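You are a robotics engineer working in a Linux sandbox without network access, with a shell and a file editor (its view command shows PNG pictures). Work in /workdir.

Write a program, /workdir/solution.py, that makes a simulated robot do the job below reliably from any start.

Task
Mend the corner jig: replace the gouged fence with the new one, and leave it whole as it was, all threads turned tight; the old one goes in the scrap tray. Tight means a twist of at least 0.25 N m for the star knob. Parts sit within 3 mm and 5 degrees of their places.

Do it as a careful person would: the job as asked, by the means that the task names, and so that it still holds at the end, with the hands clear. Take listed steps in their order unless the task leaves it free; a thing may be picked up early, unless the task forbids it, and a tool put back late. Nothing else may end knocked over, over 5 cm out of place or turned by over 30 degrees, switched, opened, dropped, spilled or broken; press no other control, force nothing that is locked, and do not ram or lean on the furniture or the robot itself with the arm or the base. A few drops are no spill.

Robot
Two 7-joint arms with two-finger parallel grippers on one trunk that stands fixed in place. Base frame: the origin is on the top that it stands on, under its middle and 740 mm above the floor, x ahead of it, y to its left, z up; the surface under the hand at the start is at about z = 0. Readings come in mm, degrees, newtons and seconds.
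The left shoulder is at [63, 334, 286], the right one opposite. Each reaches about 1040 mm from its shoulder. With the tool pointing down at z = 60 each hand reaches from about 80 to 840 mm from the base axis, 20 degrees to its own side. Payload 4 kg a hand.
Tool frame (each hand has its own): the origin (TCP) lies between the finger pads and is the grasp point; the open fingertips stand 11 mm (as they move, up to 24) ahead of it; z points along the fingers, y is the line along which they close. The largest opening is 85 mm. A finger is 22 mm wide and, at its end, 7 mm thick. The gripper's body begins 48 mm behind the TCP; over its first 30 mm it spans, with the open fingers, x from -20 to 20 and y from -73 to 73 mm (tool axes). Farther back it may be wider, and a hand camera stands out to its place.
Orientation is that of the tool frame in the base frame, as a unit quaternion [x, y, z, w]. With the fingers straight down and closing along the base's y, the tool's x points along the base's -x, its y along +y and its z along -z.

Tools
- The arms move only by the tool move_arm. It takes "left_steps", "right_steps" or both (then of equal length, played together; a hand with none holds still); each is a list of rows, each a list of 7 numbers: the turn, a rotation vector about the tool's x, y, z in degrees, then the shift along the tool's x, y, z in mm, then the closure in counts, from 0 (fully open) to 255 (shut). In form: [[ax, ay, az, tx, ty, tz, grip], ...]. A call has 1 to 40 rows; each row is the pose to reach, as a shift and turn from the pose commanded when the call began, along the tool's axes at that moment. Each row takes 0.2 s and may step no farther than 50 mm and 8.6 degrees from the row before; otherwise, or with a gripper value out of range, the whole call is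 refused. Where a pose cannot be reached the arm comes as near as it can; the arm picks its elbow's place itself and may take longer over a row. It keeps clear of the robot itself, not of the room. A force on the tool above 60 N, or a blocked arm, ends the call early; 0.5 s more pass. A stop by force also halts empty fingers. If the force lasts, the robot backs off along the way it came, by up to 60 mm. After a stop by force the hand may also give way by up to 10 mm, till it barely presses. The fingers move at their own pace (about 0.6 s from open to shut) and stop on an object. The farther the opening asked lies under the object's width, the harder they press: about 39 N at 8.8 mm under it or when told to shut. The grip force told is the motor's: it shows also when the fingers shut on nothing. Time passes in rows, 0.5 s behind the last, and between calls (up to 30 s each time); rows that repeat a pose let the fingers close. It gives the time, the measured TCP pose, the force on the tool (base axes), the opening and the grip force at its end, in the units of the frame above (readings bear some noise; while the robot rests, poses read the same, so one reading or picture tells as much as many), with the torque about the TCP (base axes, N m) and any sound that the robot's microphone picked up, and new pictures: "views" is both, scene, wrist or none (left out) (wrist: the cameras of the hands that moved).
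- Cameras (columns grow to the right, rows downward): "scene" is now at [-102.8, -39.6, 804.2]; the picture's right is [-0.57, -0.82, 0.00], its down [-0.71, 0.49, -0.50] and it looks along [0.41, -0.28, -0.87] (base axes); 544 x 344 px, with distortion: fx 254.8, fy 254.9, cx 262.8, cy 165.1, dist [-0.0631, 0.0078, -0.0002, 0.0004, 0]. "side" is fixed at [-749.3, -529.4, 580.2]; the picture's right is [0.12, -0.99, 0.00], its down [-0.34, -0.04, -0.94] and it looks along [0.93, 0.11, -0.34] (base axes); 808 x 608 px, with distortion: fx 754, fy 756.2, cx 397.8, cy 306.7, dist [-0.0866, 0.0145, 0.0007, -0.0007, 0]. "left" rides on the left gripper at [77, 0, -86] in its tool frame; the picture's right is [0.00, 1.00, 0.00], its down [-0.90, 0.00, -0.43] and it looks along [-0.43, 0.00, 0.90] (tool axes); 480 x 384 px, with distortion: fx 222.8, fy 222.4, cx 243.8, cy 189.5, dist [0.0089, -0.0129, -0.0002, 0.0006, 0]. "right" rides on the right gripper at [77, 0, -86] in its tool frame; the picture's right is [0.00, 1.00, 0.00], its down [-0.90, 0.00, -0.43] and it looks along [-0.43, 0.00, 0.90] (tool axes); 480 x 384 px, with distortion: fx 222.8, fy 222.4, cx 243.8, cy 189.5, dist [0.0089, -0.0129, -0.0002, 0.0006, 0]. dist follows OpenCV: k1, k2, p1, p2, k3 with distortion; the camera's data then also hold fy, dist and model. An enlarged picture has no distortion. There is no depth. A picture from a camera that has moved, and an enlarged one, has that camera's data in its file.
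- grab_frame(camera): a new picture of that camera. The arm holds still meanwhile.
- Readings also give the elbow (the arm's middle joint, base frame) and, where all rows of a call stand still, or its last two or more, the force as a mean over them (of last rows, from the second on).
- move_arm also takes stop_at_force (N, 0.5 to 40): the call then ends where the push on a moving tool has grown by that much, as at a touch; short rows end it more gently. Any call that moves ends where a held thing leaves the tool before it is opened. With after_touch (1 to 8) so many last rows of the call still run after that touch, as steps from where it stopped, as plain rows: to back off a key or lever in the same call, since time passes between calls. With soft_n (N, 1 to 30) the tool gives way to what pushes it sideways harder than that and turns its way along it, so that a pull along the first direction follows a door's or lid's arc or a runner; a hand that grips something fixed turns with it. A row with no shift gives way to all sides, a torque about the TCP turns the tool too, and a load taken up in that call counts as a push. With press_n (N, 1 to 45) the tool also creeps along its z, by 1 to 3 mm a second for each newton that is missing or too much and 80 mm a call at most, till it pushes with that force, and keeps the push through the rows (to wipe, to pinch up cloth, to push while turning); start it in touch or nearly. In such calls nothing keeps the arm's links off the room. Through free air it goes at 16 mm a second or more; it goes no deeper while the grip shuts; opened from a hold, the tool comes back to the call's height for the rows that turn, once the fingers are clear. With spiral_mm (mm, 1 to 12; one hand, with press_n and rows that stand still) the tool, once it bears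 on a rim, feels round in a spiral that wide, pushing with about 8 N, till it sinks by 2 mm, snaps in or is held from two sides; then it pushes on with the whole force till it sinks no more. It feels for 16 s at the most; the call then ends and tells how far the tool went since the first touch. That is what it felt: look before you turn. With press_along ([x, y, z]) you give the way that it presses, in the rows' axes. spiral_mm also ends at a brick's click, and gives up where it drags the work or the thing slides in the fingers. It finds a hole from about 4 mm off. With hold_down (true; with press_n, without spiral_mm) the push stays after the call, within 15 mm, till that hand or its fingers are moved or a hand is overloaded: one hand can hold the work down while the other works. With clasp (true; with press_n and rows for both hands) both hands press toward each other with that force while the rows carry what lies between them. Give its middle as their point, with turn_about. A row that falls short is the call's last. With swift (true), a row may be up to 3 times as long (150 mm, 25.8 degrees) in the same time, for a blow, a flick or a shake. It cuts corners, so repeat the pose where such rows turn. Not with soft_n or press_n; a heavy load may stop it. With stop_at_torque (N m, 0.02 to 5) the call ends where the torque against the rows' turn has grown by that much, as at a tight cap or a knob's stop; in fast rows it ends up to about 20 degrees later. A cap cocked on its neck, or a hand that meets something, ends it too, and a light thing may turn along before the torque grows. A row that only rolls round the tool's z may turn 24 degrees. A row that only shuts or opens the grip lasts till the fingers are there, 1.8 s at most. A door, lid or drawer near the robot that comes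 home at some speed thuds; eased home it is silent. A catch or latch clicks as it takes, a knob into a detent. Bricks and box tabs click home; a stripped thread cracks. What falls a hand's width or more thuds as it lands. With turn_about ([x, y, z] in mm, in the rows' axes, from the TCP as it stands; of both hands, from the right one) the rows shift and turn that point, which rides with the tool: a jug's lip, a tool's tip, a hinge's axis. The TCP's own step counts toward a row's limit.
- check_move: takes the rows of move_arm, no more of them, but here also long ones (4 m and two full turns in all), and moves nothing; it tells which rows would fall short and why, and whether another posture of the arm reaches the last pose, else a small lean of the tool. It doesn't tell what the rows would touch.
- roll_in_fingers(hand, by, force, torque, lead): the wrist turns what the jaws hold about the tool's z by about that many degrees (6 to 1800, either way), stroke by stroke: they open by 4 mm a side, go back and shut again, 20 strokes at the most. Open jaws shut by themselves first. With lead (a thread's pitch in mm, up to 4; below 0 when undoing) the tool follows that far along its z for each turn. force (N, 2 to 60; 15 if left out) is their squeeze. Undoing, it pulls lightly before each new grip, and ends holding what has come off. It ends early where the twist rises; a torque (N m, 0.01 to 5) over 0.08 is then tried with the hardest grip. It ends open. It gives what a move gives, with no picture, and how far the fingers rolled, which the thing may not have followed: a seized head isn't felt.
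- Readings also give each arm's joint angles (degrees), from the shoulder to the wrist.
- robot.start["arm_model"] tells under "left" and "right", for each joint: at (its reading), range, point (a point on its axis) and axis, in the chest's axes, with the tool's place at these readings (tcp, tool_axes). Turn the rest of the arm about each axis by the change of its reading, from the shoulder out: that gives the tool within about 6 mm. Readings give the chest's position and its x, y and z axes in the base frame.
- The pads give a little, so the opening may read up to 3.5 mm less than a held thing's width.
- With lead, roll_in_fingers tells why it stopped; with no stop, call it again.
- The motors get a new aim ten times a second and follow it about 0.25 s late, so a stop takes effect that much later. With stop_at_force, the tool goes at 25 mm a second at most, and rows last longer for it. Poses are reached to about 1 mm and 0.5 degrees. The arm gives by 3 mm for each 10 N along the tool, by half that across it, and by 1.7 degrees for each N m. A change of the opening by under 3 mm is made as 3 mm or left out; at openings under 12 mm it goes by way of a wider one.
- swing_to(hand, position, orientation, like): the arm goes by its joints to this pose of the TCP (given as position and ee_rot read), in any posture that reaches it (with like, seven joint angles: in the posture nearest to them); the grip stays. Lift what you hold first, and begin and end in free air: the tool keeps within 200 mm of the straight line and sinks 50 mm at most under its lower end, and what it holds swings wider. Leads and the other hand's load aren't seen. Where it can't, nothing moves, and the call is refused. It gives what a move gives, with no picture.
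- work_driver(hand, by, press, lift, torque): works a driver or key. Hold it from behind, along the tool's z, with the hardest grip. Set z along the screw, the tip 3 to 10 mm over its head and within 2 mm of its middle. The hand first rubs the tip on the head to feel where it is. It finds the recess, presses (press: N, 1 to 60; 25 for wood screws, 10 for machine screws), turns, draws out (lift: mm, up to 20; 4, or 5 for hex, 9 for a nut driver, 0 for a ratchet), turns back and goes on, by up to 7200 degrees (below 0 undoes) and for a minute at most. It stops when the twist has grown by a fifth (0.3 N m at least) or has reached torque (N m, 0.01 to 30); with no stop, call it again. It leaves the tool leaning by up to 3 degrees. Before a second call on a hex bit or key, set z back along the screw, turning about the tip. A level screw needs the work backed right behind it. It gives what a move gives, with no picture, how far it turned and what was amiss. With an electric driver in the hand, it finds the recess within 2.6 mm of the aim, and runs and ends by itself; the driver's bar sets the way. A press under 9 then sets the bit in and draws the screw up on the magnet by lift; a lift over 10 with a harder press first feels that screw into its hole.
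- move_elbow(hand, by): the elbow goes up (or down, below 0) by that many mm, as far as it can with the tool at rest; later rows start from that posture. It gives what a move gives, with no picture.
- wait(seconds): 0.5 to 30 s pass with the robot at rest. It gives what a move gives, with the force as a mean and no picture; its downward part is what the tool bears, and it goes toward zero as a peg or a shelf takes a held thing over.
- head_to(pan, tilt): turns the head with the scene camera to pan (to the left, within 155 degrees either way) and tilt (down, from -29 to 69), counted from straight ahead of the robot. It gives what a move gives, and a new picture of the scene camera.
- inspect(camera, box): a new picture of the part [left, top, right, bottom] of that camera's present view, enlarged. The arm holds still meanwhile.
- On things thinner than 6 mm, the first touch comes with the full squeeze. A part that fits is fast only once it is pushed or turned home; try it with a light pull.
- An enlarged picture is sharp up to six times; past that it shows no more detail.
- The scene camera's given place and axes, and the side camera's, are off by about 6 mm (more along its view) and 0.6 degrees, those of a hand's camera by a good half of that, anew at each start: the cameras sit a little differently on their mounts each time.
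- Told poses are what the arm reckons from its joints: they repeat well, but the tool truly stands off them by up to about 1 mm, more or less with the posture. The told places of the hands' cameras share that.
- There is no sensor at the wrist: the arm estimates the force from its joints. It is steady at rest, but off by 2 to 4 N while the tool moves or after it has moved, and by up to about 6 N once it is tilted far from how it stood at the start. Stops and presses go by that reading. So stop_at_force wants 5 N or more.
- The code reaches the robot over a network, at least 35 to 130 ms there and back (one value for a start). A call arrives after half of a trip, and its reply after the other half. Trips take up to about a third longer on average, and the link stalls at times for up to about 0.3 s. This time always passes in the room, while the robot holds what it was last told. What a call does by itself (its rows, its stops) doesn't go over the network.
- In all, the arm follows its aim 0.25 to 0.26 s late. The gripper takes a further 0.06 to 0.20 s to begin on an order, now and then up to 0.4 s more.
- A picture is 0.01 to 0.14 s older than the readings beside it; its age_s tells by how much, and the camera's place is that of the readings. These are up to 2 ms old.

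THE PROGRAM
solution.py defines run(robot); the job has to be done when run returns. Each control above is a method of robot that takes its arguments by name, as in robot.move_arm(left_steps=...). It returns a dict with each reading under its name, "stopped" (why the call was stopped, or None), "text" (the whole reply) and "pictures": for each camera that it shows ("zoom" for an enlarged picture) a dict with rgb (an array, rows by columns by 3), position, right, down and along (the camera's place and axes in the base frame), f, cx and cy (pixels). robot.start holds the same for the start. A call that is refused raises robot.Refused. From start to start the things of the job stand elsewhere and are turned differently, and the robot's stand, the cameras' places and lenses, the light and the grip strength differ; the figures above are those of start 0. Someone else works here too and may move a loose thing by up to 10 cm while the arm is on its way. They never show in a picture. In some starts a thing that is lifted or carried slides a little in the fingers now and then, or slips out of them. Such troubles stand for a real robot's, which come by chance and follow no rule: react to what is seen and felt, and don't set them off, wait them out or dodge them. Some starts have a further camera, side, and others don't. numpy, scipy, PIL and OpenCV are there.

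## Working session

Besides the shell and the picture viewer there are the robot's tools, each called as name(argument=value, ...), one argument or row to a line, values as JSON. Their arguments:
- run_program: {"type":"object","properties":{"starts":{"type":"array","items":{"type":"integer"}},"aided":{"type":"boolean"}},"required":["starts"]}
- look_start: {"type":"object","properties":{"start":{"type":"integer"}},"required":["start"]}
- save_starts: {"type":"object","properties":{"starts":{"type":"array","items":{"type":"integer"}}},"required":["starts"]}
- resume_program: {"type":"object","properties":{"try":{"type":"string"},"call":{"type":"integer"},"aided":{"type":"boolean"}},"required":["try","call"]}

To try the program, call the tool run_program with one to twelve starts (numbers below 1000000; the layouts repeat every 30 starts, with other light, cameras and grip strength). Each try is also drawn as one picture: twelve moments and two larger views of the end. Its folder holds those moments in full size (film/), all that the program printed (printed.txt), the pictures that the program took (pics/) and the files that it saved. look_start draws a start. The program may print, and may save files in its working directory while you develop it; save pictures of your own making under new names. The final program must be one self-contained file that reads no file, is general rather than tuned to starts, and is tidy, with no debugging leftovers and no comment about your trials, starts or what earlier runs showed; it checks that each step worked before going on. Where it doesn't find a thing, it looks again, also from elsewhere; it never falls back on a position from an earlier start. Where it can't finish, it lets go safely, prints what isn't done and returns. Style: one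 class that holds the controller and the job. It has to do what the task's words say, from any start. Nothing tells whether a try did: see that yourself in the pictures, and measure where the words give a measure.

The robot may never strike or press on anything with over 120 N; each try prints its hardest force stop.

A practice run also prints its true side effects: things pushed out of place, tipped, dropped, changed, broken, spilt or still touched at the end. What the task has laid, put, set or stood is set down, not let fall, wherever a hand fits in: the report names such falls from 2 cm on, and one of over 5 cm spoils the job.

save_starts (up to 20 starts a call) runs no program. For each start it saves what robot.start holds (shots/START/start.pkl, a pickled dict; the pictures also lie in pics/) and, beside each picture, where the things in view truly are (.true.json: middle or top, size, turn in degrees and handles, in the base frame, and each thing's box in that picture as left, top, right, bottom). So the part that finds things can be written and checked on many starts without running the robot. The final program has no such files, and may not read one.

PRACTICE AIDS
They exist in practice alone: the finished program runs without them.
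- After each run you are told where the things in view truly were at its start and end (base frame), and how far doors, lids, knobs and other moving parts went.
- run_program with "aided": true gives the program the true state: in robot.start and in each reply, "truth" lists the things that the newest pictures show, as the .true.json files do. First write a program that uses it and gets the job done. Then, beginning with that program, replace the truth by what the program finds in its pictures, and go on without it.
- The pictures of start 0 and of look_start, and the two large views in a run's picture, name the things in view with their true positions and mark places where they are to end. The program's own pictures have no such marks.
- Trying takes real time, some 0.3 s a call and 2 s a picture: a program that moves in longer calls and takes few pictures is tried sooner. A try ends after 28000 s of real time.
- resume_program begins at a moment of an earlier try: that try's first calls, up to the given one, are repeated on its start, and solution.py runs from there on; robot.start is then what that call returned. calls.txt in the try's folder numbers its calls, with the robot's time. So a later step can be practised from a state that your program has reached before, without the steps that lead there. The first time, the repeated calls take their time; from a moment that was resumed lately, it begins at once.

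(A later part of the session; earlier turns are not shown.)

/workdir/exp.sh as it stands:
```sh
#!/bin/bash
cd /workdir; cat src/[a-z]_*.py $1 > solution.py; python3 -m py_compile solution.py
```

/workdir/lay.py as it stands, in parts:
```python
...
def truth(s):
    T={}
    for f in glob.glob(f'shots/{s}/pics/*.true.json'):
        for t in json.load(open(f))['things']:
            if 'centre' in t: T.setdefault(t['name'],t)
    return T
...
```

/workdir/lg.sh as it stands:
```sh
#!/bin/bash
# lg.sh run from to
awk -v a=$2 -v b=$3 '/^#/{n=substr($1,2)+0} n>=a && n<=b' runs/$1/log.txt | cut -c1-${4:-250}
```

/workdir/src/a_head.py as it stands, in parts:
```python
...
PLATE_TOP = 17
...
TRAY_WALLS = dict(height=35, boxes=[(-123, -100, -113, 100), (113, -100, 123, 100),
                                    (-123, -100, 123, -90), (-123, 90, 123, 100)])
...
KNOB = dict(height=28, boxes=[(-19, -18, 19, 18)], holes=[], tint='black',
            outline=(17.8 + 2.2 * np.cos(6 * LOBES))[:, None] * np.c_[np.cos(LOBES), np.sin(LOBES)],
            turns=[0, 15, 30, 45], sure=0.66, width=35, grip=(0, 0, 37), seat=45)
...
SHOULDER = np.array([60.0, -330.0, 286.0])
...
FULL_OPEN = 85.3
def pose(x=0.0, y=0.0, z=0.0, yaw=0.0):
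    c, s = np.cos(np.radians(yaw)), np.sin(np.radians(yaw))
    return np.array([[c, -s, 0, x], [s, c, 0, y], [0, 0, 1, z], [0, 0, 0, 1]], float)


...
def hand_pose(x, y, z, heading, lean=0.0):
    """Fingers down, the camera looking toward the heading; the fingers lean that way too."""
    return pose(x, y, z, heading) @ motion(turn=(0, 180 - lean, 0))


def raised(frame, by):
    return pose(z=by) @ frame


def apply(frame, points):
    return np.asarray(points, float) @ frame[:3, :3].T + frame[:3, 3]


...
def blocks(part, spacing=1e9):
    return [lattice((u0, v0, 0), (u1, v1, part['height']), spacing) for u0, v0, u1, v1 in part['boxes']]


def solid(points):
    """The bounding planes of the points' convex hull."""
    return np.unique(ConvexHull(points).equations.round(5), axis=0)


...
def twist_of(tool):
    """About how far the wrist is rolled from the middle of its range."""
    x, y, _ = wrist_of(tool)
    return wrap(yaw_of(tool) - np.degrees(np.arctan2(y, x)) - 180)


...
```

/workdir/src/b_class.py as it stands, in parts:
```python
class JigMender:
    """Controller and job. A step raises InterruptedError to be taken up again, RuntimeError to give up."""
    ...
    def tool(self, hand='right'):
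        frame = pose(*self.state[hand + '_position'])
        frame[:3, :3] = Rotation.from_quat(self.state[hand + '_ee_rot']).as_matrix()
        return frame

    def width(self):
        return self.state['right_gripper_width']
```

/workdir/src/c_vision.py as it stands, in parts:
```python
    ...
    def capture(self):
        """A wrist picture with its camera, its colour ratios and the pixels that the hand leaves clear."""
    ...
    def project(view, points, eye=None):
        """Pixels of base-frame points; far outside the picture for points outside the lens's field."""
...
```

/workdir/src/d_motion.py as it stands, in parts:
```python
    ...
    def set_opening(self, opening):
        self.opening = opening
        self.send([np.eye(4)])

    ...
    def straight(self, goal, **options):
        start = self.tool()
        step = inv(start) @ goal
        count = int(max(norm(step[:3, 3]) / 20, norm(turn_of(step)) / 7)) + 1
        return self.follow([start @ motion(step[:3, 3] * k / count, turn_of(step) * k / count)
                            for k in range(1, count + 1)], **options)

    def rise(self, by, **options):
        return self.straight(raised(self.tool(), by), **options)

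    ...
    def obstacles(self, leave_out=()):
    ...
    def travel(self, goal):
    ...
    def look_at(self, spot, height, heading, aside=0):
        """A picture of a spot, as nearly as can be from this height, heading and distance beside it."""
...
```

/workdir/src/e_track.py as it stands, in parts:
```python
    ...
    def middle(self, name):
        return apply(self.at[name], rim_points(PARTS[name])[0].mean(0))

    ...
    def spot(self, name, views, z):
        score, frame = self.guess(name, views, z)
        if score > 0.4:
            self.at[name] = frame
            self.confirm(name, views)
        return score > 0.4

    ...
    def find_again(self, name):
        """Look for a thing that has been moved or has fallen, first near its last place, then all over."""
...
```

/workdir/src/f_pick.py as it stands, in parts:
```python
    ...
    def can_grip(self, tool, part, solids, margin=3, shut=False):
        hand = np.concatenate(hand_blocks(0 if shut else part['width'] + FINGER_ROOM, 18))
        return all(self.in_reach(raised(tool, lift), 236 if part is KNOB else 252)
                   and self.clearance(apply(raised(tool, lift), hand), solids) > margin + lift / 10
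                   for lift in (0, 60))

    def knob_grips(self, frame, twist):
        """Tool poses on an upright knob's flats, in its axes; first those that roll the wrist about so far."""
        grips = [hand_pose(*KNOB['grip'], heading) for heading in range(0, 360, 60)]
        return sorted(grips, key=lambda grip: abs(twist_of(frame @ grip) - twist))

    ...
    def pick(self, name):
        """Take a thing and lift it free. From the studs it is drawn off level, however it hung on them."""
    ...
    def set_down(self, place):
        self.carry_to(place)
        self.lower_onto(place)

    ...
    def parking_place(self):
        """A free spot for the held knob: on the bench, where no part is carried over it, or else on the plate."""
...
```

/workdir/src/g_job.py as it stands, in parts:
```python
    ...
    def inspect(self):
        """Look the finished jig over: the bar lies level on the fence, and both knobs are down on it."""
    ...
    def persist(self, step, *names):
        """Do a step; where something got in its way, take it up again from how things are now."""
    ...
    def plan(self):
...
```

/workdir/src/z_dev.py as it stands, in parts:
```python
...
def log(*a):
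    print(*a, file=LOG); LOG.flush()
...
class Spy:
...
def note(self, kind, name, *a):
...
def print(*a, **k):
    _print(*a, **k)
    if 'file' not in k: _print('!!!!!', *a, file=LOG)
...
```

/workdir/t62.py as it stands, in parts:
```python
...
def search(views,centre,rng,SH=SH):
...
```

View /workdir/v/m.png

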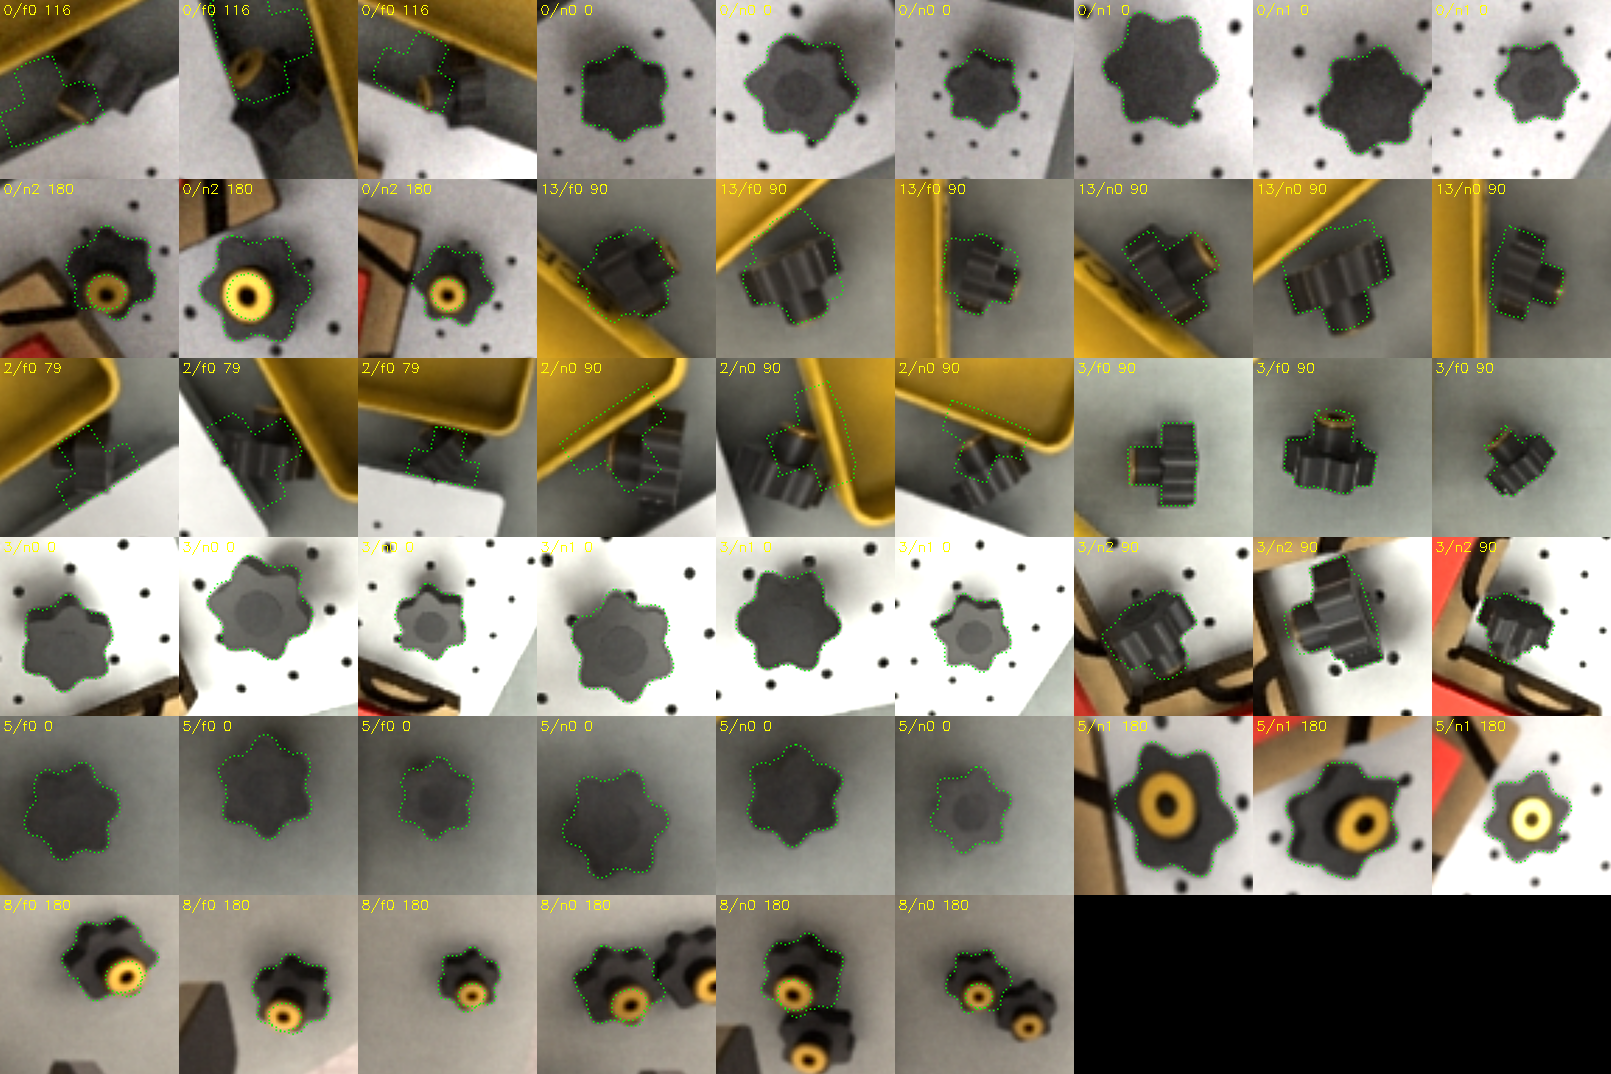

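```bash
cd /workdir && grep -l "slipped" runs/0*/printed.txt | sed 's/runs.//; s/.printed.txt//' | tr '\n' ' '; cat > e16.py <<'EOF'
def run(robot):
    spy = Spy(robot); m = JigMender(spy); spy.m = m
    for step in m.plan()[:3]: m.persist(*step[1:])
    name = 'far knob'
    m.persist(m.unscrew, name)
    def trip(k):
        m.pick(name)
        if k % 2 == 0: m.set_down(m.parking_place())
        else:
            place = m.at['plate'] @ pose(-10, -20, PLATE_TOP)
            m.set_down(place @ m.knob_grips(place, twist_of(m.tool()))[0] @ m.in_hand)
    k = 0
    while k < 16:
        try:
            if m.lost: m.find_again(m.lost)
            trip(k); k += 1
        except InterruptedError as e:
            m.rise(max(0, 115 - m.tool()[2, 3])); m.set_opening(FULL_OPEN)
            x, y = m.middle(name)[:2]
            m.look_at((x, y), 190, 180, aside=70)
            mine = min(spy.truth.get('star knob', []), key=lambda q: np.hypot(q[0] - x, q[1] - y))
            print('trip', k, e, 'at', apply(inv(m.at['plate']), m.middle(name)).round(0), 'now', apply(inv(m.at['plate']), mine[:3]).round(0), 'tilt', mine[4], 'call', spy.n)
            if mine[4] > 10: break
    m.rise(60)
EOF
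./exp.sh e16.py
```

```text
012_start1 013_start1 013_start4 013_start8 017_start13 017_start7 018_start0 018_start1 018_start8 021_start2 022_start24 024_start54 024_start67 024_start68 025_start19 027_start2 028_start13 028_start4 028_start7 028_start8 031_start105 031_start110 031_start111 
```

run_program(
  starts=[105,110,111,1,4,9,17,22],
  aided=true,
)

```text
start 105: the program ran to its end; ended at 584 s after 387 calls; force stops 0; side effects: none; picture: runs/033_start105/film.png
truly, at the start (base frame, mm): new fence middle [168.0, -146.0, 9.0], turned -133.0 degrees; clamp bar middle [356.0, -367.0, 40.0], turned -45.0 degrees; star knob middle [434.0, -379.0, 59.0], turned -45.0 degrees; star knob middle [278.0, -347.0, 59.0], turned -45.0 degrees; gouged fence middle [358.0, -381.0, 26.0], turned -45.0 degrees; scrap tray top [573.0, -572.0, 4.0], turned -45.0 degrees; scrap tray middle [573.0, -572.0, 18.0], turned -45.0 degrees; jig leaflet middle [548.0, -166.0, 133.0], turned -39.0 degrees; jig plate middle [361.0, -388.0, 26.0], turned -45.0 degrees
truly, at the end (base frame, mm): new fence middle [168.0, -146.0, 9.0], turned -133.0 degrees; clamp bar middle [356.0, -367.0, 40.0], turned -45.0 degrees; star knob middle [341.0, -395.0, 31.0], turned 15.0 degrees; star knob middle [278.0, -347.0, 59.0], turned -45.0 degrees; gouged fence middle [358.0, -381.0, 26.0], turned -45.0 degrees; scrap tray top [573.0, -572.0, 4.0], turned -45.0 degrees; jig plate middle [361.0, -388.0, 26.0], turned -45.0 degrees; jig leaflet middle [548.0, -166.0, 133.0], turned -39.0 degrees; scrap tray middle [573.0, -572.0, 18.0], turned -45.0 degrees

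start 110: the program ran to its end; ended at 571 s after 378 calls; force stops 0; side effects: none; picture: runs/033_start110/film.png
truly, at the start (base frame, mm): new fence middle [185.0, -132.0, 9.0], turned 64.0 degrees; clamp bar middle [356.0, -367.0, 40.0], turned -45.0 degrees; star knob middle [434.0, -379.0, 59.0], turned -45.0 degrees; star knob middle [278.0, -347.0, 59.0], turned -45.0 degrees; gouged fence middle [358.0, -381.0, 26.0], turned -45.0 degrees; scrap tray top [573.0, -572.0, 4.0], turned -45.0 degrees; jig leaflet middle [520.0, -114.0, 133.0], turned -44.0 degrees; jig plate middle [361.0, -388.0, 26.0], turned -45.0 degrees; scrap tray middle [573.0, -572.0, 18.0], turned -45.0 degrees
truly, at the end (base frame, mm): new fence middle [185.0, -132.0, 9.0], turned 64.0 degrees; clamp bar middle [356.0, -367.0, 40.0], turned -45.0 degrees; star knob middle [338.0, -393.0, 31.0], turned 15.0 degrees; star knob middle [278.0, -347.0, 59.0], turned -45.0 degrees; gouged fence middle [358.0, -381.0, 26.0], turned -45.0 degrees; scrap tray top [573.0, -572.0, 4.0], turned -45.0 degrees; jig plate middle [361.0, -388.0, 26.0], turned -45.0 degrees; scrap tray middle [573.0, -572.0, 18.0], turned -45.0 degrees; jig leaflet middle [520.0, -114.0, 133.0], turned -44.0 degrees

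start 111: the program ran to its end; ended at 252 s after 156 calls; force stops 0; side effects: none; picture: runs/033_start111/film.png
truly, at the start (base frame, mm): new fence middle [150.0, -124.0, 9.0], turned -3.0 degrees; clamp bar middle [356.0, -367.0, 40.0], turned -45.0 degrees; star knob middle [434.0, -379.0, 59.0], turned -45.0 degrees; star knob middle [278.0, -347.0, 59.0], turned -45.0 degrees; gouged fence middle [358.0, -381.0, 26.0], turned -45.0 degrees; scrap tray top [573.0, -572.0, 4.0], turned -45.0 degrees; jig leaflet middle [556.0, -191.0, 133.0], turned -48.0 degrees; jig plate middle [361.0, -388.0, 26.0], turned -45.0 degrees; scrap tray middle [573.0, -572.0, 18.0], turned -45.0 degrees
truly, at the end (base frame, mm): new fence middle [150.0, -124.0, 9.0], turned -3.0 degrees; clamp bar middle [356.0, -366.0, 40.0], turned -44.0 degrees; star knob middle [401.0, -457.0, 31.0], turned -20.0 degrees; star knob middle [278.0, -347.0, 59.0], turned -44.0 degrees; gouged fence middle [358.0, -380.0, 26.0], turned -44.0 degrees; scrap tray top [573.0, -572.0, 4.0], turned -45.0 degrees; scrap tray middle [573.0, -572.0, 18.0], turned -45.0 degrees; jig plate middle [362.0, -387.0, 26.0], turned -44.0 degrees
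trip 1 the far knob did not come to rest where it should at [ 231. -136.   28.] now [ 77. -20.  31.] tilt 180 call 155

start 1: the program ran to its end; ended at 336 s after 220 calls; force stops 0; side effects: none; picture: runs/033_start1/film.png
truly, at the start (base frame, mm): new fence middle [138.0, -199.0, 9.0], turned -60.0 degrees; clamp bar middle [356.0, -367.0, 40.0], turned -45.0 degrees; star knob middle [434.0, -379.0, 59.0], turned -45.0 degrees; star knob middle [278.0, -347.0, 59.0], turned -45.0 degrees; gouged fence middle [358.0, -381.0, 26.0], turned -45.0 degrees; scrap tray top [573.0, -572.0, 4.0], turned -45.0 degrees; jig leaflet middle [450.0, -163.0, 133.0], turned -43.0 degrees; jig plate middle [361.0, -388.0, 26.0], turned -45.0 degrees; scrap tray middle [573.0, -572.0, 18.0], turned -45.0 degrees
truly, at the end (base frame, mm): new fence middle [138.0, -199.0, 9.0], turned -60.0 degrees; clamp bar middle [356.0, -366.0, 40.0], turned -45.0 degrees; star knob middle [341.0, -414.0, 32.0], turned 16.0 degrees; star knob middle [278.0, -347.0, 59.0], turned -45.0 degrees; gouged fence middle [358.0, -381.0, 26.0], turned -45.0 degrees; scrap tray top [573.0, -572.0, 4.0], turned -45.0 degrees; scrap tray middle [573.0, -572.0, 18.0], turned -45.0 degrees; jig plate middle [361.0, -388.0, 26.0], turned -45.0 degrees
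trip 5 the far knob did not come to rest where it should at [ 229. -135.   28.] now [  5. -33.  32.] tilt 59 call 219

start 4: the program ran to its end; ended at 442 s after 285 calls; force stops 0; side effects: none; picture: runs/033_start4/film.png
truly, at the start (base frame, mm): new fence middle [184.0, -208.0, 9.0], turned -146.0 degrees; clamp bar middle [356.0, -367.0, 40.0], turned -45.0 degrees; star knob middle [434.0, -379.0, 59.0], turned -45.0 degrees; star knob middle [278.0, -347.0, 59.0], turned -45.0 degrees; gouged fence middle [358.0, -381.0, 26.0], turned -45.0 degrees; scrap tray top [573.0, -572.0, 4.0], turned -45.0 degrees; jig leaflet middle [585.0, -200.0, 133.0], turned -55.0 degrees; jig plate middle [361.0, -388.0, 26.0], turned -45.0 degrees; scrap tray middle [573.0, -572.0, 18.0], turned -45.0 degrees
truly, at the end (base frame, mm): new fence middle [184.0, -208.0, 9.0], turned -146.0 degrees; clamp bar middle [356.0, -367.0, 40.0], turned -45.0 degrees; star knob middle [342.0, -406.0, 32.0], turned 25.0 degrees; star knob middle [278.0, -347.0, 59.0], turned -45.0 degrees; gouged fence middle [358.0, -382.0, 26.0], turned -45.0 degrees; scrap tray top [573.0, -572.0, 4.0], turned -45.0 degrees; scrap tray middle [573.0, -572.0, 18.0], turned -45.0 degrees; jig plate middle [361.0, -389.0, 26.0], turned -45.0 degrees
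trip 9 the far knob did not come to rest where it should at [ 229. -135.   28.] now [ -1. -26.  32.] tilt 59 call 284

start 9: the program ran to its end; ended at 547 s after 357 calls; force stops 0; side effects: none; picture: runs/033_start9/film.png
truly, at the start (base frame, mm): new fence middle [188.0, -246.0, 9.0], turned 144.0 degrees; clamp bar middle [356.0, -367.0, 40.0], turned -45.0 degrees; star knob middle [434.0, -379.0, 59.0], turned -45.0 degrees; star knob middle [278.0, -347.0, 59.0], turned -45.0 degrees; gouged fence middle [358.0, -381.0, 26.0], turned -45.0 degrees; scrap tray top [573.0, -572.0, 4.0], turned -45.0 degrees; jig leaflet middle [561.0, -158.0, 133.0], turned -45.0 degrees; scrap tray middle [573.0, -572.0, 18.0], turned -45.0 degrees; jig plate middle [361.0, -388.0, 26.0], turned -45.0 degrees
truly, at the end (base frame, mm): new fence middle [188.0, -246.0, 9.0], turned 144.0 degrees; clamp bar middle [356.0, -366.0, 40.0], turned -45.0 degrees; star knob middle [350.0, -422.0, 34.0], turned 20.0 degrees; star knob middle [278.0, -347.0, 59.0], turned -45.0 degrees; gouged fence middle [358.0, -381.0, 26.0], turned -45.0 degrees; scrap tray top [573.0, -572.0, 4.0], turned -45.0 degrees; scrap tray middle [573.0, -572.0, 18.0], turned -45.0 degrees; jig plate middle [361.0, -388.0, 26.0], turned -45.0 degrees
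trip 13 the far knob did not come to rest where it should at [ 231. -136.   28.] now [ 16. -32.  34.] tilt 90 call 356

start 17: the program ran to its end; ended at 242 s after 152 calls; force stops 0; side effects: none; picture: runs/033_start17/film.png
truly, at the start (base frame, mm): new fence middle [207.0, -58.0, 9.0], turned 15.0 degrees; clamp bar middle [356.0, -367.0, 40.0], turned -45.0 degrees; star knob middle [434.0, -379.0, 59.0], turned -45.0 degrees; star knob middle [278.0, -347.0, 59.0], turned -45.0 degrees; gouged fence middle [358.0, -381.0, 26.0], turned -45.0 degrees; scrap tray top [573.0, -572.0, 4.0], turned -45.0 degrees; scrap tray middle [573.0, -572.0, 18.0], turned -45.0 degrees; jig leaflet middle [618.0, -227.0, 133.0], turned -36.0 degrees; jig plate middle [361.0, -388.0, 26.0], turned -45.0 degrees
truly, at the end (base frame, mm): new fence middle [207.0, -58.0, 9.0], turned 15.0 degrees; clamp bar middle [356.0, -367.0, 40.0], turned -45.0 degrees; star knob middle [407.0, -451.0, 34.0], turned 139.0 degrees; star knob middle [278.0, -347.0, 59.0], turned -45.0 degrees; gouged fence middle [358.0, -381.0, 26.0], turned -45.0 degrees; scrap tray top [573.0, -572.0, 4.0], turned -45.0 degrees; scrap tray middle [573.0, -572.0, 18.0], turned -45.0 degrees; jig plate middle [361.0, -388.0, 26.0], turned -45.0 degrees
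trip 1 the far knob did not come to rest where it should at [ 230. -136.   28.] now [ 77. -12.  34.] tilt 90 call 151

start 22: the program ran to its end; ended at 245 s after 155 calls; force stops 0; side effects: none; picture: runs/033_start22/film.png
truly, at the start (base frame, mm): new fence middle [241.0, -137.0, 9.0], turned -57.0 degrees; clamp bar middle [427.0, -437.0, 40.0], turned -45.0 degrees; star knob middle [505.0, -450.0, 59.0], turned -45.0 degrees; star knob middle [349.0, -418.0, 59.0], turned -45.0 degrees; gouged fence middle [428.0, -452.0, 26.0], turned -45.0 degrees; scrap tray top [644.0, -643.0, 4.0], turned -45.0 degrees; jig plate middle [432.0, -459.0, 26.0], turned -45.0 degrees; scrap tray middle [644.0, -643.0, 18.0], turned -45.0 degrees; jig leaflet middle [682.0, -348.0, 133.0], turned -52.0 degrees
truly, at the end (base frame, mm): new fence middle [241.0, -137.0, 9.0], turned -57.0 degrees; clamp bar middle [427.0, -438.0, 40.0], turned -45.0 degrees; star knob middle [493.0, -521.0, 31.0], turned 49.0 degrees; star knob middle [349.0, -418.0, 59.0], turned -45.0 degrees; gouged fence middle [428.0, -452.0, 26.0], turned -45.0 degrees; scrap tray top [644.0, -643.0, 4.0], turned -45.0 degrees; scrap tray middle [644.0, -643.0, 18.0], turned -45.0 degrees; jig plate middle [432.0, -459.0, 26.0], turned -45.0 degrees; jig leaflet middle [682.0, -348.0, 133.0], turned -52.0 degrees
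trip 1 the far knob did not come to rest where it should at [ 230. -136.   28.] now [87. -2. 31.] tilt 180 call 154
```

```bash
cd /workdir && for r in 033_start111:143:156 033_start17:140:152 033_start1:208:219; do IFS=: read a b c <<<$r; echo == $a; ./lg.sh $a $b $c 230 | grep -v "TRUTH \(jig\|scrap\|clamp\|gouged\|new\)"; done
```

```text
== 033_start111
#143 t232 move 4x [ -0.    0.5  -0.2  -0.1  -0.5   0.  106. ]  -> [ 427.8 -647.5   37. ] h135.3 l0.4 F [0.1, 0.5, 0.3] w 49.3 J [-26  45  24  99  18] 
#144 t233 move 4x [ -0.1  -0.1   0.2  -0.3   0.   -0.  106. ]  -> [ 427.5 -647.4   37.4] h135.0 l0.3 F [0.9, 0.3, 1.2] w 49.3 J [-26  45  24  99  18] 
#145 t235 move 1x [  0.   0.   0.   0.   0.   0. 255.]  -> [ 427.6 -647.3   37.5] h135.0 l0.1 F [1.4, 0.4, 3.2] w 34.3 J [-26  45  24  99  18] 
#146 t237 move 3x [  0.   -0.   -0.    0.1  -0.  -44.  255. ] {'stop_at_force': 14} -> [ 427.6 -646.8   81.1] h135.0 l0.2 F [0.3, 0.2, 0.9] w 34.3 J [-24  40  26  97  15] 
      TRUTH star knob [(428.0, -647.0, 57.0, 135.0, 0), (278.0, -347.0, 59.0, -44.0, 0)]
#147 t241 move 16x [   0.1   -0.1   -0.  -240.5 -115.3   -0.7  255. ]  -> [ 338.9 -395.3   81.3] h135.0 l0.1 F [0.4, -0.2, -0.4] w 34.3 J [  8  23  27 134  -7] 
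      TRUTH star knob [(339.0, -395.0, 53.0, 135.0, 0), (278.0, -347.0, 59.0, -44.0, 0)]
#148 grab_frame
   grip far knob centre [ 343.97 -400.65   66.49] [14.8   3.93] share 0.71 [  8.95   0.23  -8.13 -59.84   3.98]
#149 t242 move 1x [  0.1   3.8  -0.   -8.6   0.   -0.  255. ]  -> [ 333.6 -388.7   81.3] h134.8 l3.9 F [1.2, 0.5, 1.3] w 34.3 J [ 12  21  27 139 -10] 
      TRUTH star knob [(335.0, -389.0, 53.0, 135.0, 4), (278.0, -347.0, 59.0, -44.0, 0)]
#150 t244 move 3x [ -0.2  -0.   -0.2  -3.    1.1  41.7 255. ] {'stop_at_force': 7} -> [ 332.3 -389.2   59.1] h134.8 l3.7 F [0.1, 0.2, 2.5] w 34.3 J [  6  25  21 140  -6] stopped in row 3 (right hand): the force on the tool changed
      TRUTH star knob [(334.0, -390.0, 31.0, 135.0, 3), (278.0, -347.0, 59.0, -44.0, 0)]
#151 t245 move 1x [ -0.   -0.    0.    0.9  -0.1 -13.3 255. ]  -> [ 332.4 -389.2   72.7] h134.8 l3.8 F [0.1, 0.6, -0.4] w 34.3 J [  9  22  25 139  -8] 
      TRUTH star knob [(334.0, -390.0, 45.0, 135.0, 4), (278.0, -347.0, 59.0, -44.0, 0)]
#152 t246 move 3x [ -0.    0.    0.    2.8  -0.3 -42.2 255. ]  -> [ 333.1 -389.   114.9] h134.9 l4.1 F [-0.1, 0.0, -0.1] w 34.3 J [ 19  15  35 136 -18] 
      TRUTH star knob [(335.0, -390.0, 87.0, 135.0, 4), (278.0, -347.0, 59.0, -44.0, 0)]
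#153 t247 move 1x [0. 0. 0. 0. 0. 0. 0.]  -> [ 333.2 -389.1  115.1] h134.9 l4.1 F [-0.1, -0.1, 0.3] w 85.0 J [ 19  15  35 136 -18] 
      TRUTH star knob [(401.0, -457.0, 31.0, -20.0, 180), (278.0, -347.0, 59.0, -44.0, 0)]
#154 t250 move 13x [  1.8  -3.8 -45.1 248.9 120.7 -57.1   0. ]  -> [ 420.9 -647.5  188.1] h-179.9 l0.3 F [1.0, 0.1, 0.1] w 85.0 J [-26  30  24  90  54] 
#155 grab_frame
!!!!! trip 1 the far knob did not come to rest where it should at [ 231. -136.   28.] now [ 77. -20.  31.] tilt 180 call 155
#156 t252 move 3x [  0.    0.   -0.    0.1  -0.2 -60.    0. ]  -> [ 420.7 -647.2  248.3] h-179.9 l0.2 F [1.9, 1.0, -0.3] w 85.0 J [-26  27  25  84  52] 
== 033_start17
#140 t223 move 4x [  0.1   0.2  -0.1  -0.2  -0.3   0.  106. ]  -> [ 427.6 -647.5   37.2] h135.3 l0.3 F [-0.3, 1.7, -0.6] w 49.3 J [-34  44  12  98   8] 
#141 t225 move 1x [  0.   0.   0.   0.   0.   0. 255.]  -> [ 427.6 -647.5   37.3] h135.3 l0.1 F [-0.1, 1.6, -0.4] w 34.6 J [-34  44  12  98   8] 
      TRUTH star knob [(428.0, -647.0, 14.0, 15.0, 0), (278.0, -347.0, 59.0, -45.0, 0)]
#142 t228 move 3x [  0.   -0.    0.   -0.   -0.1 -44.  255. ] {'stop_at_force': 14} -> [ 428.  -647.4   81.1] h135.4 l0.3 F [-2.1, 1.5, -1.7] w 34.6 J [-33  39  13  97   6] 
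      TRUTH star knob [(429.0, -647.0, 58.0, 15.0, 0), (278.0, -347.0, 59.0, -45.0, 0)]
#143 t231 move 16x [  -0.3   -0.     0.4 -239.5 -117.7    0.5  255. ]  -> [ 340.1 -395.6   79.9] h134.7 l0.4 F [0.0, 2.2, -0.5] w 34.6 J [ -3  22  13 134 -20] 
      TRUTH star knob [(340.0, -395.0, 56.0, 15.0, 0), (278.0, -347.0, 59.0, -45.0, 0)]
#144 grab_frame
   grip far knob centre [ 344.92 -401.32   69.61] [74.68  5.24] share 0.56 [   9.53    0.51  -12.63 -119.99    5.14]
#145 t232 move 1x [  0.4   5.3  -0.3  -8.6  -0.    0.  255. ]  -> [ 334.3 -389.4   79.9] h135.1 l5.5 F [0.3, 0.1, -2.0] w 34.6 J [  4  20  16 140 -26] 
      TRUTH star knob [(336.0, -391.0, 56.0, 15.0, 5), (278.0, -347.0, 59.0, -45.0, 0)]
#146 t234 move 3x [ -0.2  -0.3   0.1  -4.4   0.3  45.2 255. ] {'stop_at_force': 7} -> [ 335.2 -389.7   55.2] h135.1 l5.5 F [1.5, 2.3, -1.4] w 34.6 J [  0  25  12 141 -24] stopped in row 3 (right hand): the force on the tool change
      TRUTH star knob [(337.0, -391.0, 32.0, 15.0, 5), (278.0, -347.0, 59.0, -45.0, 0)]
#147 t235 move 1x [ -0.   -0.    0.    1.2  -0.  -12.2 255. ]  -> [ 333.6 -389.7   67.2] h135.2 l5.0 F [-0.5, -0.6, -2.8] w 34.6 J [  2  23  14 140 -24] 
      TRUTH star knob [(335.0, -391.0, 43.0, 15.0, 5), (278.0, -347.0, 59.0, -45.0, 0)]
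#148 t236 move 3x [  0.   -0.   -0.    4.2   0.1 -47.6 255. ]  -> [ 334.2 -389.5  116. ] h135.2 l5.1 F [2.1, 0.4, -1.8] w 34.6 J [  8  14  21 136 -29] 
      TRUTH star knob [(336.0, -391.0, 92.0, 15.0, 5), (278.0, -347.0, 59.0, -45.0, 0)]
#149 t238 move 1x [0. 0. 0. 0. 0. 0. 0.]  -> [ 334.3 -389.5  115.7] h135.2 l5.1 F [2.0, 0.8, -1.6] w 85.1 J [  8  14  21 136 -29] 
      TRUTH star knob [(406.0, -451.0, 34.0, 140.0, 89), (278.0, -347.0, 59.0, -45.0, 0)]
#150 t241 move 13x [  2.1  -4.8 -44.8 248.8 122.1 -52.    0. ]  -> [ 420.3 -647.7  188.8] h179.8 l0.3 F [-1.0, 2.4, -0.4] w 85.1 J [-35  29  10  90  47] 
      TRUTH star knob [(407.0, -451.0, 34.0, 139.0, 90), (278.0, -347.0, 59.0, -45.0, 0)]
#151 grab_frame
!!!!! trip 1 the far knob did not come to rest where it should at [ 230. -136.   28.] now [ 77. -12.  34.] tilt 90 call 151
#152 t242 move 3x [  0.    0.   -0.    0.2  -0.2 -60.    0. ]  -> [ 420.5 -647.1  249.9] h179.8 l0.3 F [-0.7, 1.7, -1.4] w 85.1 J [-35  26  11  84  46] 
== 033_start1
#208 t317 move 4x [ -0.    0.    0.    0.1  -0.2   0.1 106. ]  -> [ 428.7 -643.9   37.5] h135.0 l0.3 F [-1.6, -1.7, 0.2] w 49.2 J [-32  43  14  99   8] 
#209 t319 move 1x [  0.   0.   0.   0.   0.   0. 255.]  -> [ 428.7 -643.8   37.3] h135.0 l0.3 F [-1.7, -1.5, 0.3] w 34.4 J [-32  43  14  99   8] 
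#210 t321 move 3x [ -0.   -0.    0.    0.2   0.  -44.  255. ] {'stop_at_force': 14} -> [ 429.2 -644.4   82. ] h135.0 l0.3 F [1.5, -0.9, 0.0] w 34.4 J [-31  39  15  97   7] 
      TRUTH star knob [(429.0, -645.0, 59.0, 15.0, 0), (278.0, -347.0, 59.0, -45.0, 0)]
#211 t325 move 16x [   0.    -0.3   -0.2 -239.9 -113.7   -0.1  255. ]  -> [ 339.3 -394.5   81.2] h134.8 l0.2 F [0.0, -1.2, -0.3] w 34.4 J [ -2  22  14 134 -18] 
      TRUTH star knob [(339.0, -395.0, 58.0, 15.0, 1), (278.0, -347.0, 59.0, -45.0, 0)]
#212 grab_frame
      TRUTH star knob [(340.0, -395.0, 58.0, 15.0, 1), (278.0, -347.0, 59.0, -45.0, 0)]
   grip far knob centre [ 344.73 -398.71   68.44] [14.79  3.35] share 0.68 [  8.13  -0.8  -10.21 -59.96   3.25]
#213 t326 move 1x [ -0.2   3.2  -0.4  -7.4  -1.    0.  255. ]  -> [ 335.4 -388.3   81. ] h135.4 l3.0 F [-0.8, -0.4, 0.3] w 34.4 J [  3  21  16 137 -22] 
      TRUTH star knob [(336.0, -390.0, 58.0, 15.0, 3), (278.0, -347.0, 59.0, -45.0, 0)]
#214 t328 move 3x [  0.3   0.2   0.3  -2.5   0.4  44.  255. ] {'stop_at_force': 7} -> [ 335.3 -388.    54.3] h135.3 l3.0 F [-0.5, 0.7, 1.2] w 34.4 J [ -2  26  12 139 -19] stopped in row 3 (right hand): the force on the tool change
      TRUTH star knob [(336.0, -390.0, 31.0, 15.0, 3), (278.0, -347.0, 59.0, -45.0, 0)]
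#215 t329 move 1x [ -0.    0.   -0.    0.8  -0.  -15.6 255. ]  -> [ 334.7 -388.4   70. ] h135.3 l3.0 F [-0.9, -4.2, 0.6] w 34.4 J [  1  22  14 138 -20] 
      TRUTH star knob [(336.0, -390.0, 47.0, 15.0, 3), (278.0, -347.0, 59.0, -45.0, 0)]
#216 t330 move 3x [ -0.    0.   -0.    2.4  -0.1 -44.9 255. ]  -> [ 335.3 -388.5  115.1] h135.4 l3.2 F [0.6, -1.8, 0.0] w 34.4 J [  6  14  20 135 -25] 
      TRUTH star knob [(336.0, -390.0, 92.0, 15.0, 3), (278.0, -347.0, 59.0, -45.0, 0)]
#217 t331 move 1x [0. 0. 0. 0. 0. 0. 0.]  -> [ 335.1 -388.4  115. ] h135.3 l3.0 F [0.2, -1.2, -0.1] w 85.2 J [  6  14  20 135 -25] 
      TRUTH star knob [(341.0, -414.0, 32.0, 16.0, 59), (278.0, -347.0, 59.0, -45.0, 0)]
#218 t334 move 13x [  0.9  -2.9 -44.7 245.  120.8 -62.8   0. ]  -> [ 420.8 -643.5  190.8] h180.0 l0.4 F [-1.5, -1.3, 0.2] w 85.2 J [-34  29  11  91  46] 
#219 grab_frame
!!!!! trip 5 the far knob did not come to rest where it should at [ 229. -135.   28.] now [  5. -33.  32.] tilt 59 call 219
```

```bash
cd /workdir && grep -h "grip .* knob" runs/02[78]_start*/log.txt runs/033_start*/log.txt | python3 -c "
import sys,re,numpy as np
n=0
for l in sys.stdin:
    share=float(re.search(r'share ([0-9.]+)',l).group(1)); v=[float(x) for x in l.strip().rsplit('[',1)[1].rstrip(']').split()]
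    c=[float(x) for x in l.split('[')[1].split(']')[0].split()]
    n+=1
    if abs(v[0])>2.5 or abs(v[2])>2.5 or share<0.5: print(share,v,c)
print(n)
"; grep -n "check_grip\|def carry_to" src/*.py
```

```text
0.96 [2.69, 0.4, -1.6, -0.03, 2.83] [445.71, -661.85, 58.93]
1.0 [1.86, 0.11, -2.54, -0.11, 2.75] [404.2, -620.21, 59.97]
1.0 [2.19, 0.41, -2.88, 60.03, 2.08] [449.67, -662.38, 59.99]
1.0 [2.85, -0.37, -1.47, 60.04, 2.59] [445.56, -662.0, 59.19]
1.0 [2.8, -0.13, -1.11, 59.93, 2.97] [446.1, -662.85, 58.83]
1.0 [3.25, -0.14, -2.27, -0.01, 2.47] [445.89, -661.7, 61.08]
1.0 [7.32, -0.17, -2.78, -0.1, 5.33] [518.42, -729.61, 59.69]
0.96 [2.57, -0.27, -1.58, 0.04, 3.05] [478.16, -691.16, 58.32]
1.0 [2.82, -0.42, -1.93, 60.01, 1.47] [447.73, -661.57, 59.53]
1.0 [2.9, -0.18, -1.93, 59.97, 2.36] [499.41, -714.7, 59.15]
1.0 [2.69, -0.37, -2.06, -59.96, 2.12] [460.13, -676.76, 59.07]
1.0 [2.52, 0.13, -1.25, 0.03, 2.77] [429.67, -644.1, 58.68]
0.78 [3.79, -0.33, -2.65, -60.05, 0.98] [340.94, -396.19, 60.84]
0.63 [3.24, -0.42, -2.01, -59.93, 1.55] [340.92, -395.96, 59.61]
0.68 [8.13, -0.8, -10.21, -59.96, 3.25] [344.73, -398.71, 68.44]
0.42 [12.29, -0.68, -16.17, -59.82, 8.36] [346.01, -400.8, 74.57]
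1.0 [2.56, -0.29, -0.64, -0.07, 2.28] [430.11, -644.71, 57.65]
0.82 [2.75, -0.22, -1.55, -60.05, 1.23] [342.31, -395.97, 59.65]
1.0 [2.97, -0.46, -0.23, 0.0, 2.48] [429.55, -644.87, 57.95]
0.4 [12.29, -0.82, -16.85, -59.81, 7.96] [346.7, -400.71, 74.6]
1.0 [2.76, -0.42, -0.72, -0.01, 1.58] [430.8, -644.41, 59.02]
0.46 [9.66, -0.55, -12.76, -60.05, 4.13] [345.68, -399.93, 70.01]
1.0 [2.85, -0.43, 0.16, -0.01, 2.41] [430.24, -645.05, 57.36]
0.43 [13.67, -0.78, -18.62, -59.84, 8.07] [347.98, -401.9, 76.57]
1.0 [2.61, -0.56, -0.82, -0.03, 1.2] [430.62, -644.29, 59.91]
0.72 [8.02, -0.63, -9.86, -60.02, 2.8] [345.69, -399.15, 68.39]
1.0 [2.72, -0.69, -0.2, -0.04, 3.1] [431.44, -644.48, 58.13]
0.78 [3.21, -0.41, -1.53, -60.0, 1.42] [341.7, -397.35, 59.55]
1.0 [3.05, -0.47, -0.16, -0.01, 2.53] [429.58, -644.53, 56.28]
0.42 [11.85, -0.73, -16.56, -59.98, 5.87] [347.17, -401.36, 73.67]
0.56 [7.64, 0.31, -9.16, -59.85, 4.36] [343.99, -400.12, 66.82]
0.46 [14.9, 0.02, -20.73, -59.71, 8.08] [348.9, -404.19, 78.83]
1.0 [2.64, 0.16, 3.7, 0.07, 2.2] [429.38, -646.6, 53.52]
0.77 [4.01, 0.28, -2.55, -59.94, 1.95] [341.22, -398.36, 60.95]
0.84 [2.66, 0.34, -0.63, -59.93, 2.47] [340.1, -397.22, 58.84]
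0.64 [8.12, 0.46, -8.51, -59.76, 6.39] [342.95, -400.4, 66.22]
1.0 [2.12, 0.08, 2.72, 0.12, 1.98] [429.29, -646.96, 54.2]
0.48 [15.53, 0.35, -22.23, -59.85, 6.07] [349.1, -405.72, 80.86]
0.71 [7.35, 0.18, -9.14, -59.92, 4.99] [343.44, -399.5, 67.02]
0.56 [7.56, 0.28, -7.67, -59.8, 6.5] [343.04, -400.43, 66.01]
0.71 [8.95, 0.23, -8.13, -59.84, 3.98] [343.97, -400.65, 66.49]
0.56 [9.53, 0.51, -12.63, -119.99, 5.14] [344.92, -401.32, 69.61]
1.0 [2.72, -0.31, -1.3, 0.01, 2.65] [500.71, -715.36, 58.03]
0.71 [10.23, -0.66, -12.23, -120.14, 6.07] [416.16, -471.0, 69.83]
1.0 [2.69, 0.06, -0.79, 59.9, 3.29] [430.94, -645.37, 59.32]
0.43 [13.33, -0.37, -18.02, -59.86, 8.16] [346.33, -402.29, 76.94]
0.42 [14.75, -0.34, -19.42, -59.66, 7.98] [348.8, -403.13, 77.98]
0.96 [2.76, -0.41, -0.2, -0.01, 3.19] [430.48, -645.09, 58.63]
0.6 [7.69, -0.55, -8.98, -60.05, 3.65] [343.97, -399.51, 68.01]
0.39 [14.33, -0.38, -19.39, -59.75, 8.21] [347.21, -402.5, 77.02]
1.0 [2.52, -0.72, 3.4, -0.09, 2.08] [428.55, -645.27, 55.11]
0.64 [9.31, -0.72, -11.69, -59.94, 4.09] [345.82, -400.45, 69.11]
0.54 [5.31, 0.09, -5.84, -59.99, 3.44] [342.35, -398.13, 62.8]
0.88 [2.79, 0.35, 0.17, -60.01, 4.33] [340.2, -395.38, 57.39]
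0.73 [5.88, 0.67, -6.6, -60.03, 2.93] [342.24, -399.47, 63.82]
0.85 [2.58, 0.35, 0.41, -59.94, 4.76] [338.48, -395.74, 57.07]
0.85 [2.98, 0.63, -0.13, -59.94, 4.18] [339.35, -395.82, 58.99]
0.62 [8.52, 0.7, -9.53, -59.84, 5.15] [344.74, -399.54, 67.9]
116
src/f_pick.py:122:    def check_grip(self, view):
src/f_pick.py:137:    def carry_to(self, place):
src/f_pick.py:141:        self.check_grip(view)
src/g_job.py:84:            if not self.check_grip(view) or not self.held_as_usual():
```

```bash
cd /workdir; cat > e17.py <<'EOF'
import os
def zoomed(m, spot):
    view = m.capture(); u, v = m.project(view, spot)
    u, v = np.clip(u, 60, 420), np.clip(v, 60, 324)
    pic = m.robot.inspect(camera='right', box=[int(u - 60), int(v - 60), int(u + 60), int(v + 60)])['pictures']['zoom']
    return pic
def run(robot):
    spy = Spy(robot); m = JigMender(spy); spy.m = m
    dice = np.random.default_rng(int(os.getpid()) + int(time.time()))
    for step in m.plan()[:3]: m.persist(*step[1:])
    name = 'far knob'
    m.persist(m.unscrew, name); m.held = None; m.lost = name
    for trip in range(9):
        u, v = [(dice.uniform(-30, 100), dice.uniform(-60, 10)), (dice.uniform(40, 260), dice.uniform(-135, -95)), (dice.uniform(90, 150), dice.uniform(-100, -40))][trip % 3]
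        x, y, _ = apply(m.at['plate'], (u, v, 0))
        m.travel(hand_pose(x, y, 100, dice.uniform(100, 190), dice.uniform(-30, 30) if trip else 25))
        m.rise(-18, stop_at_force=8)
        m.set_opening(FULL_OPEN); m.rise(115 - m.tool()[2, 3])
        m.note('step', 'dropped')
        inward = np.degrees(np.arctan2(SHOULDER[1] - y, SHOULDER[0] - x)); views = []
        for turn in (-50, 50, 0):
            with suppress(InterruptedError):
                views.append(m.look_at((x, y), 190 if turn else 260, inward + turn, aside=70))
        knobs = [k for k in spy.truth.get('star knob', []) if norm(k[:3] - apply(m.at['near knob'], (0, 0, 14))) > 12]
        if not knobs: break
        mine = knobs[0]; spot = np.array(mine[:3]); call = spy.n
        close, zooms = [], []
        for turn in (0, 90, -90):
            with suppress(InterruptedError):
                close.append(m.look_at(spot[:2] + dice.normal(0, 5, 2), 90, inward + turn, aside=70))
                if trip < 2: zooms.append(zoomed(m, spot))
        print('RESULT', trip, mine, 'plate', apply(inv(m.at['plate']), spot).round(0), 'call', call)
        pickle.dump((views, close, zooms, mine, {k: v for k, v in m.__dict__.items() if k not in ('robot', 'state', 'map_xy', 'bench', 'plan')}), open(f'drop_{trip}.pkl', 'wb'))
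        solids = m.obstacles(leave_out=['tray']) + [solid(apply(m.at['tray'], wall)) for wall in blocks(TRAY_WALLS)]
        tools = [hand_pose(*spot[:2], spot[2] + 23, mine[3] + 90 * k) for k in range(4)]
        tools = [t for t in tools if m.can_grip(t, KNOB, solids, -1)]
        if not tools: break
        tool = min(tools, key=lambda t: abs(twist_of(t)))
        m.opening = 56; m.travel(raised(tool, 50)); m.straight(tool, stop_at_force=10); m.set_opening(0)
        log('GRIPPED', m.width())
        if m.width() < 8: break
        m.rise(100 - m.tool()[2, 3])
    m.set_opening(FULL_OPEN); m.rise(30)
EOF
./exp.sh e17.py
```

```text
(no output)
```

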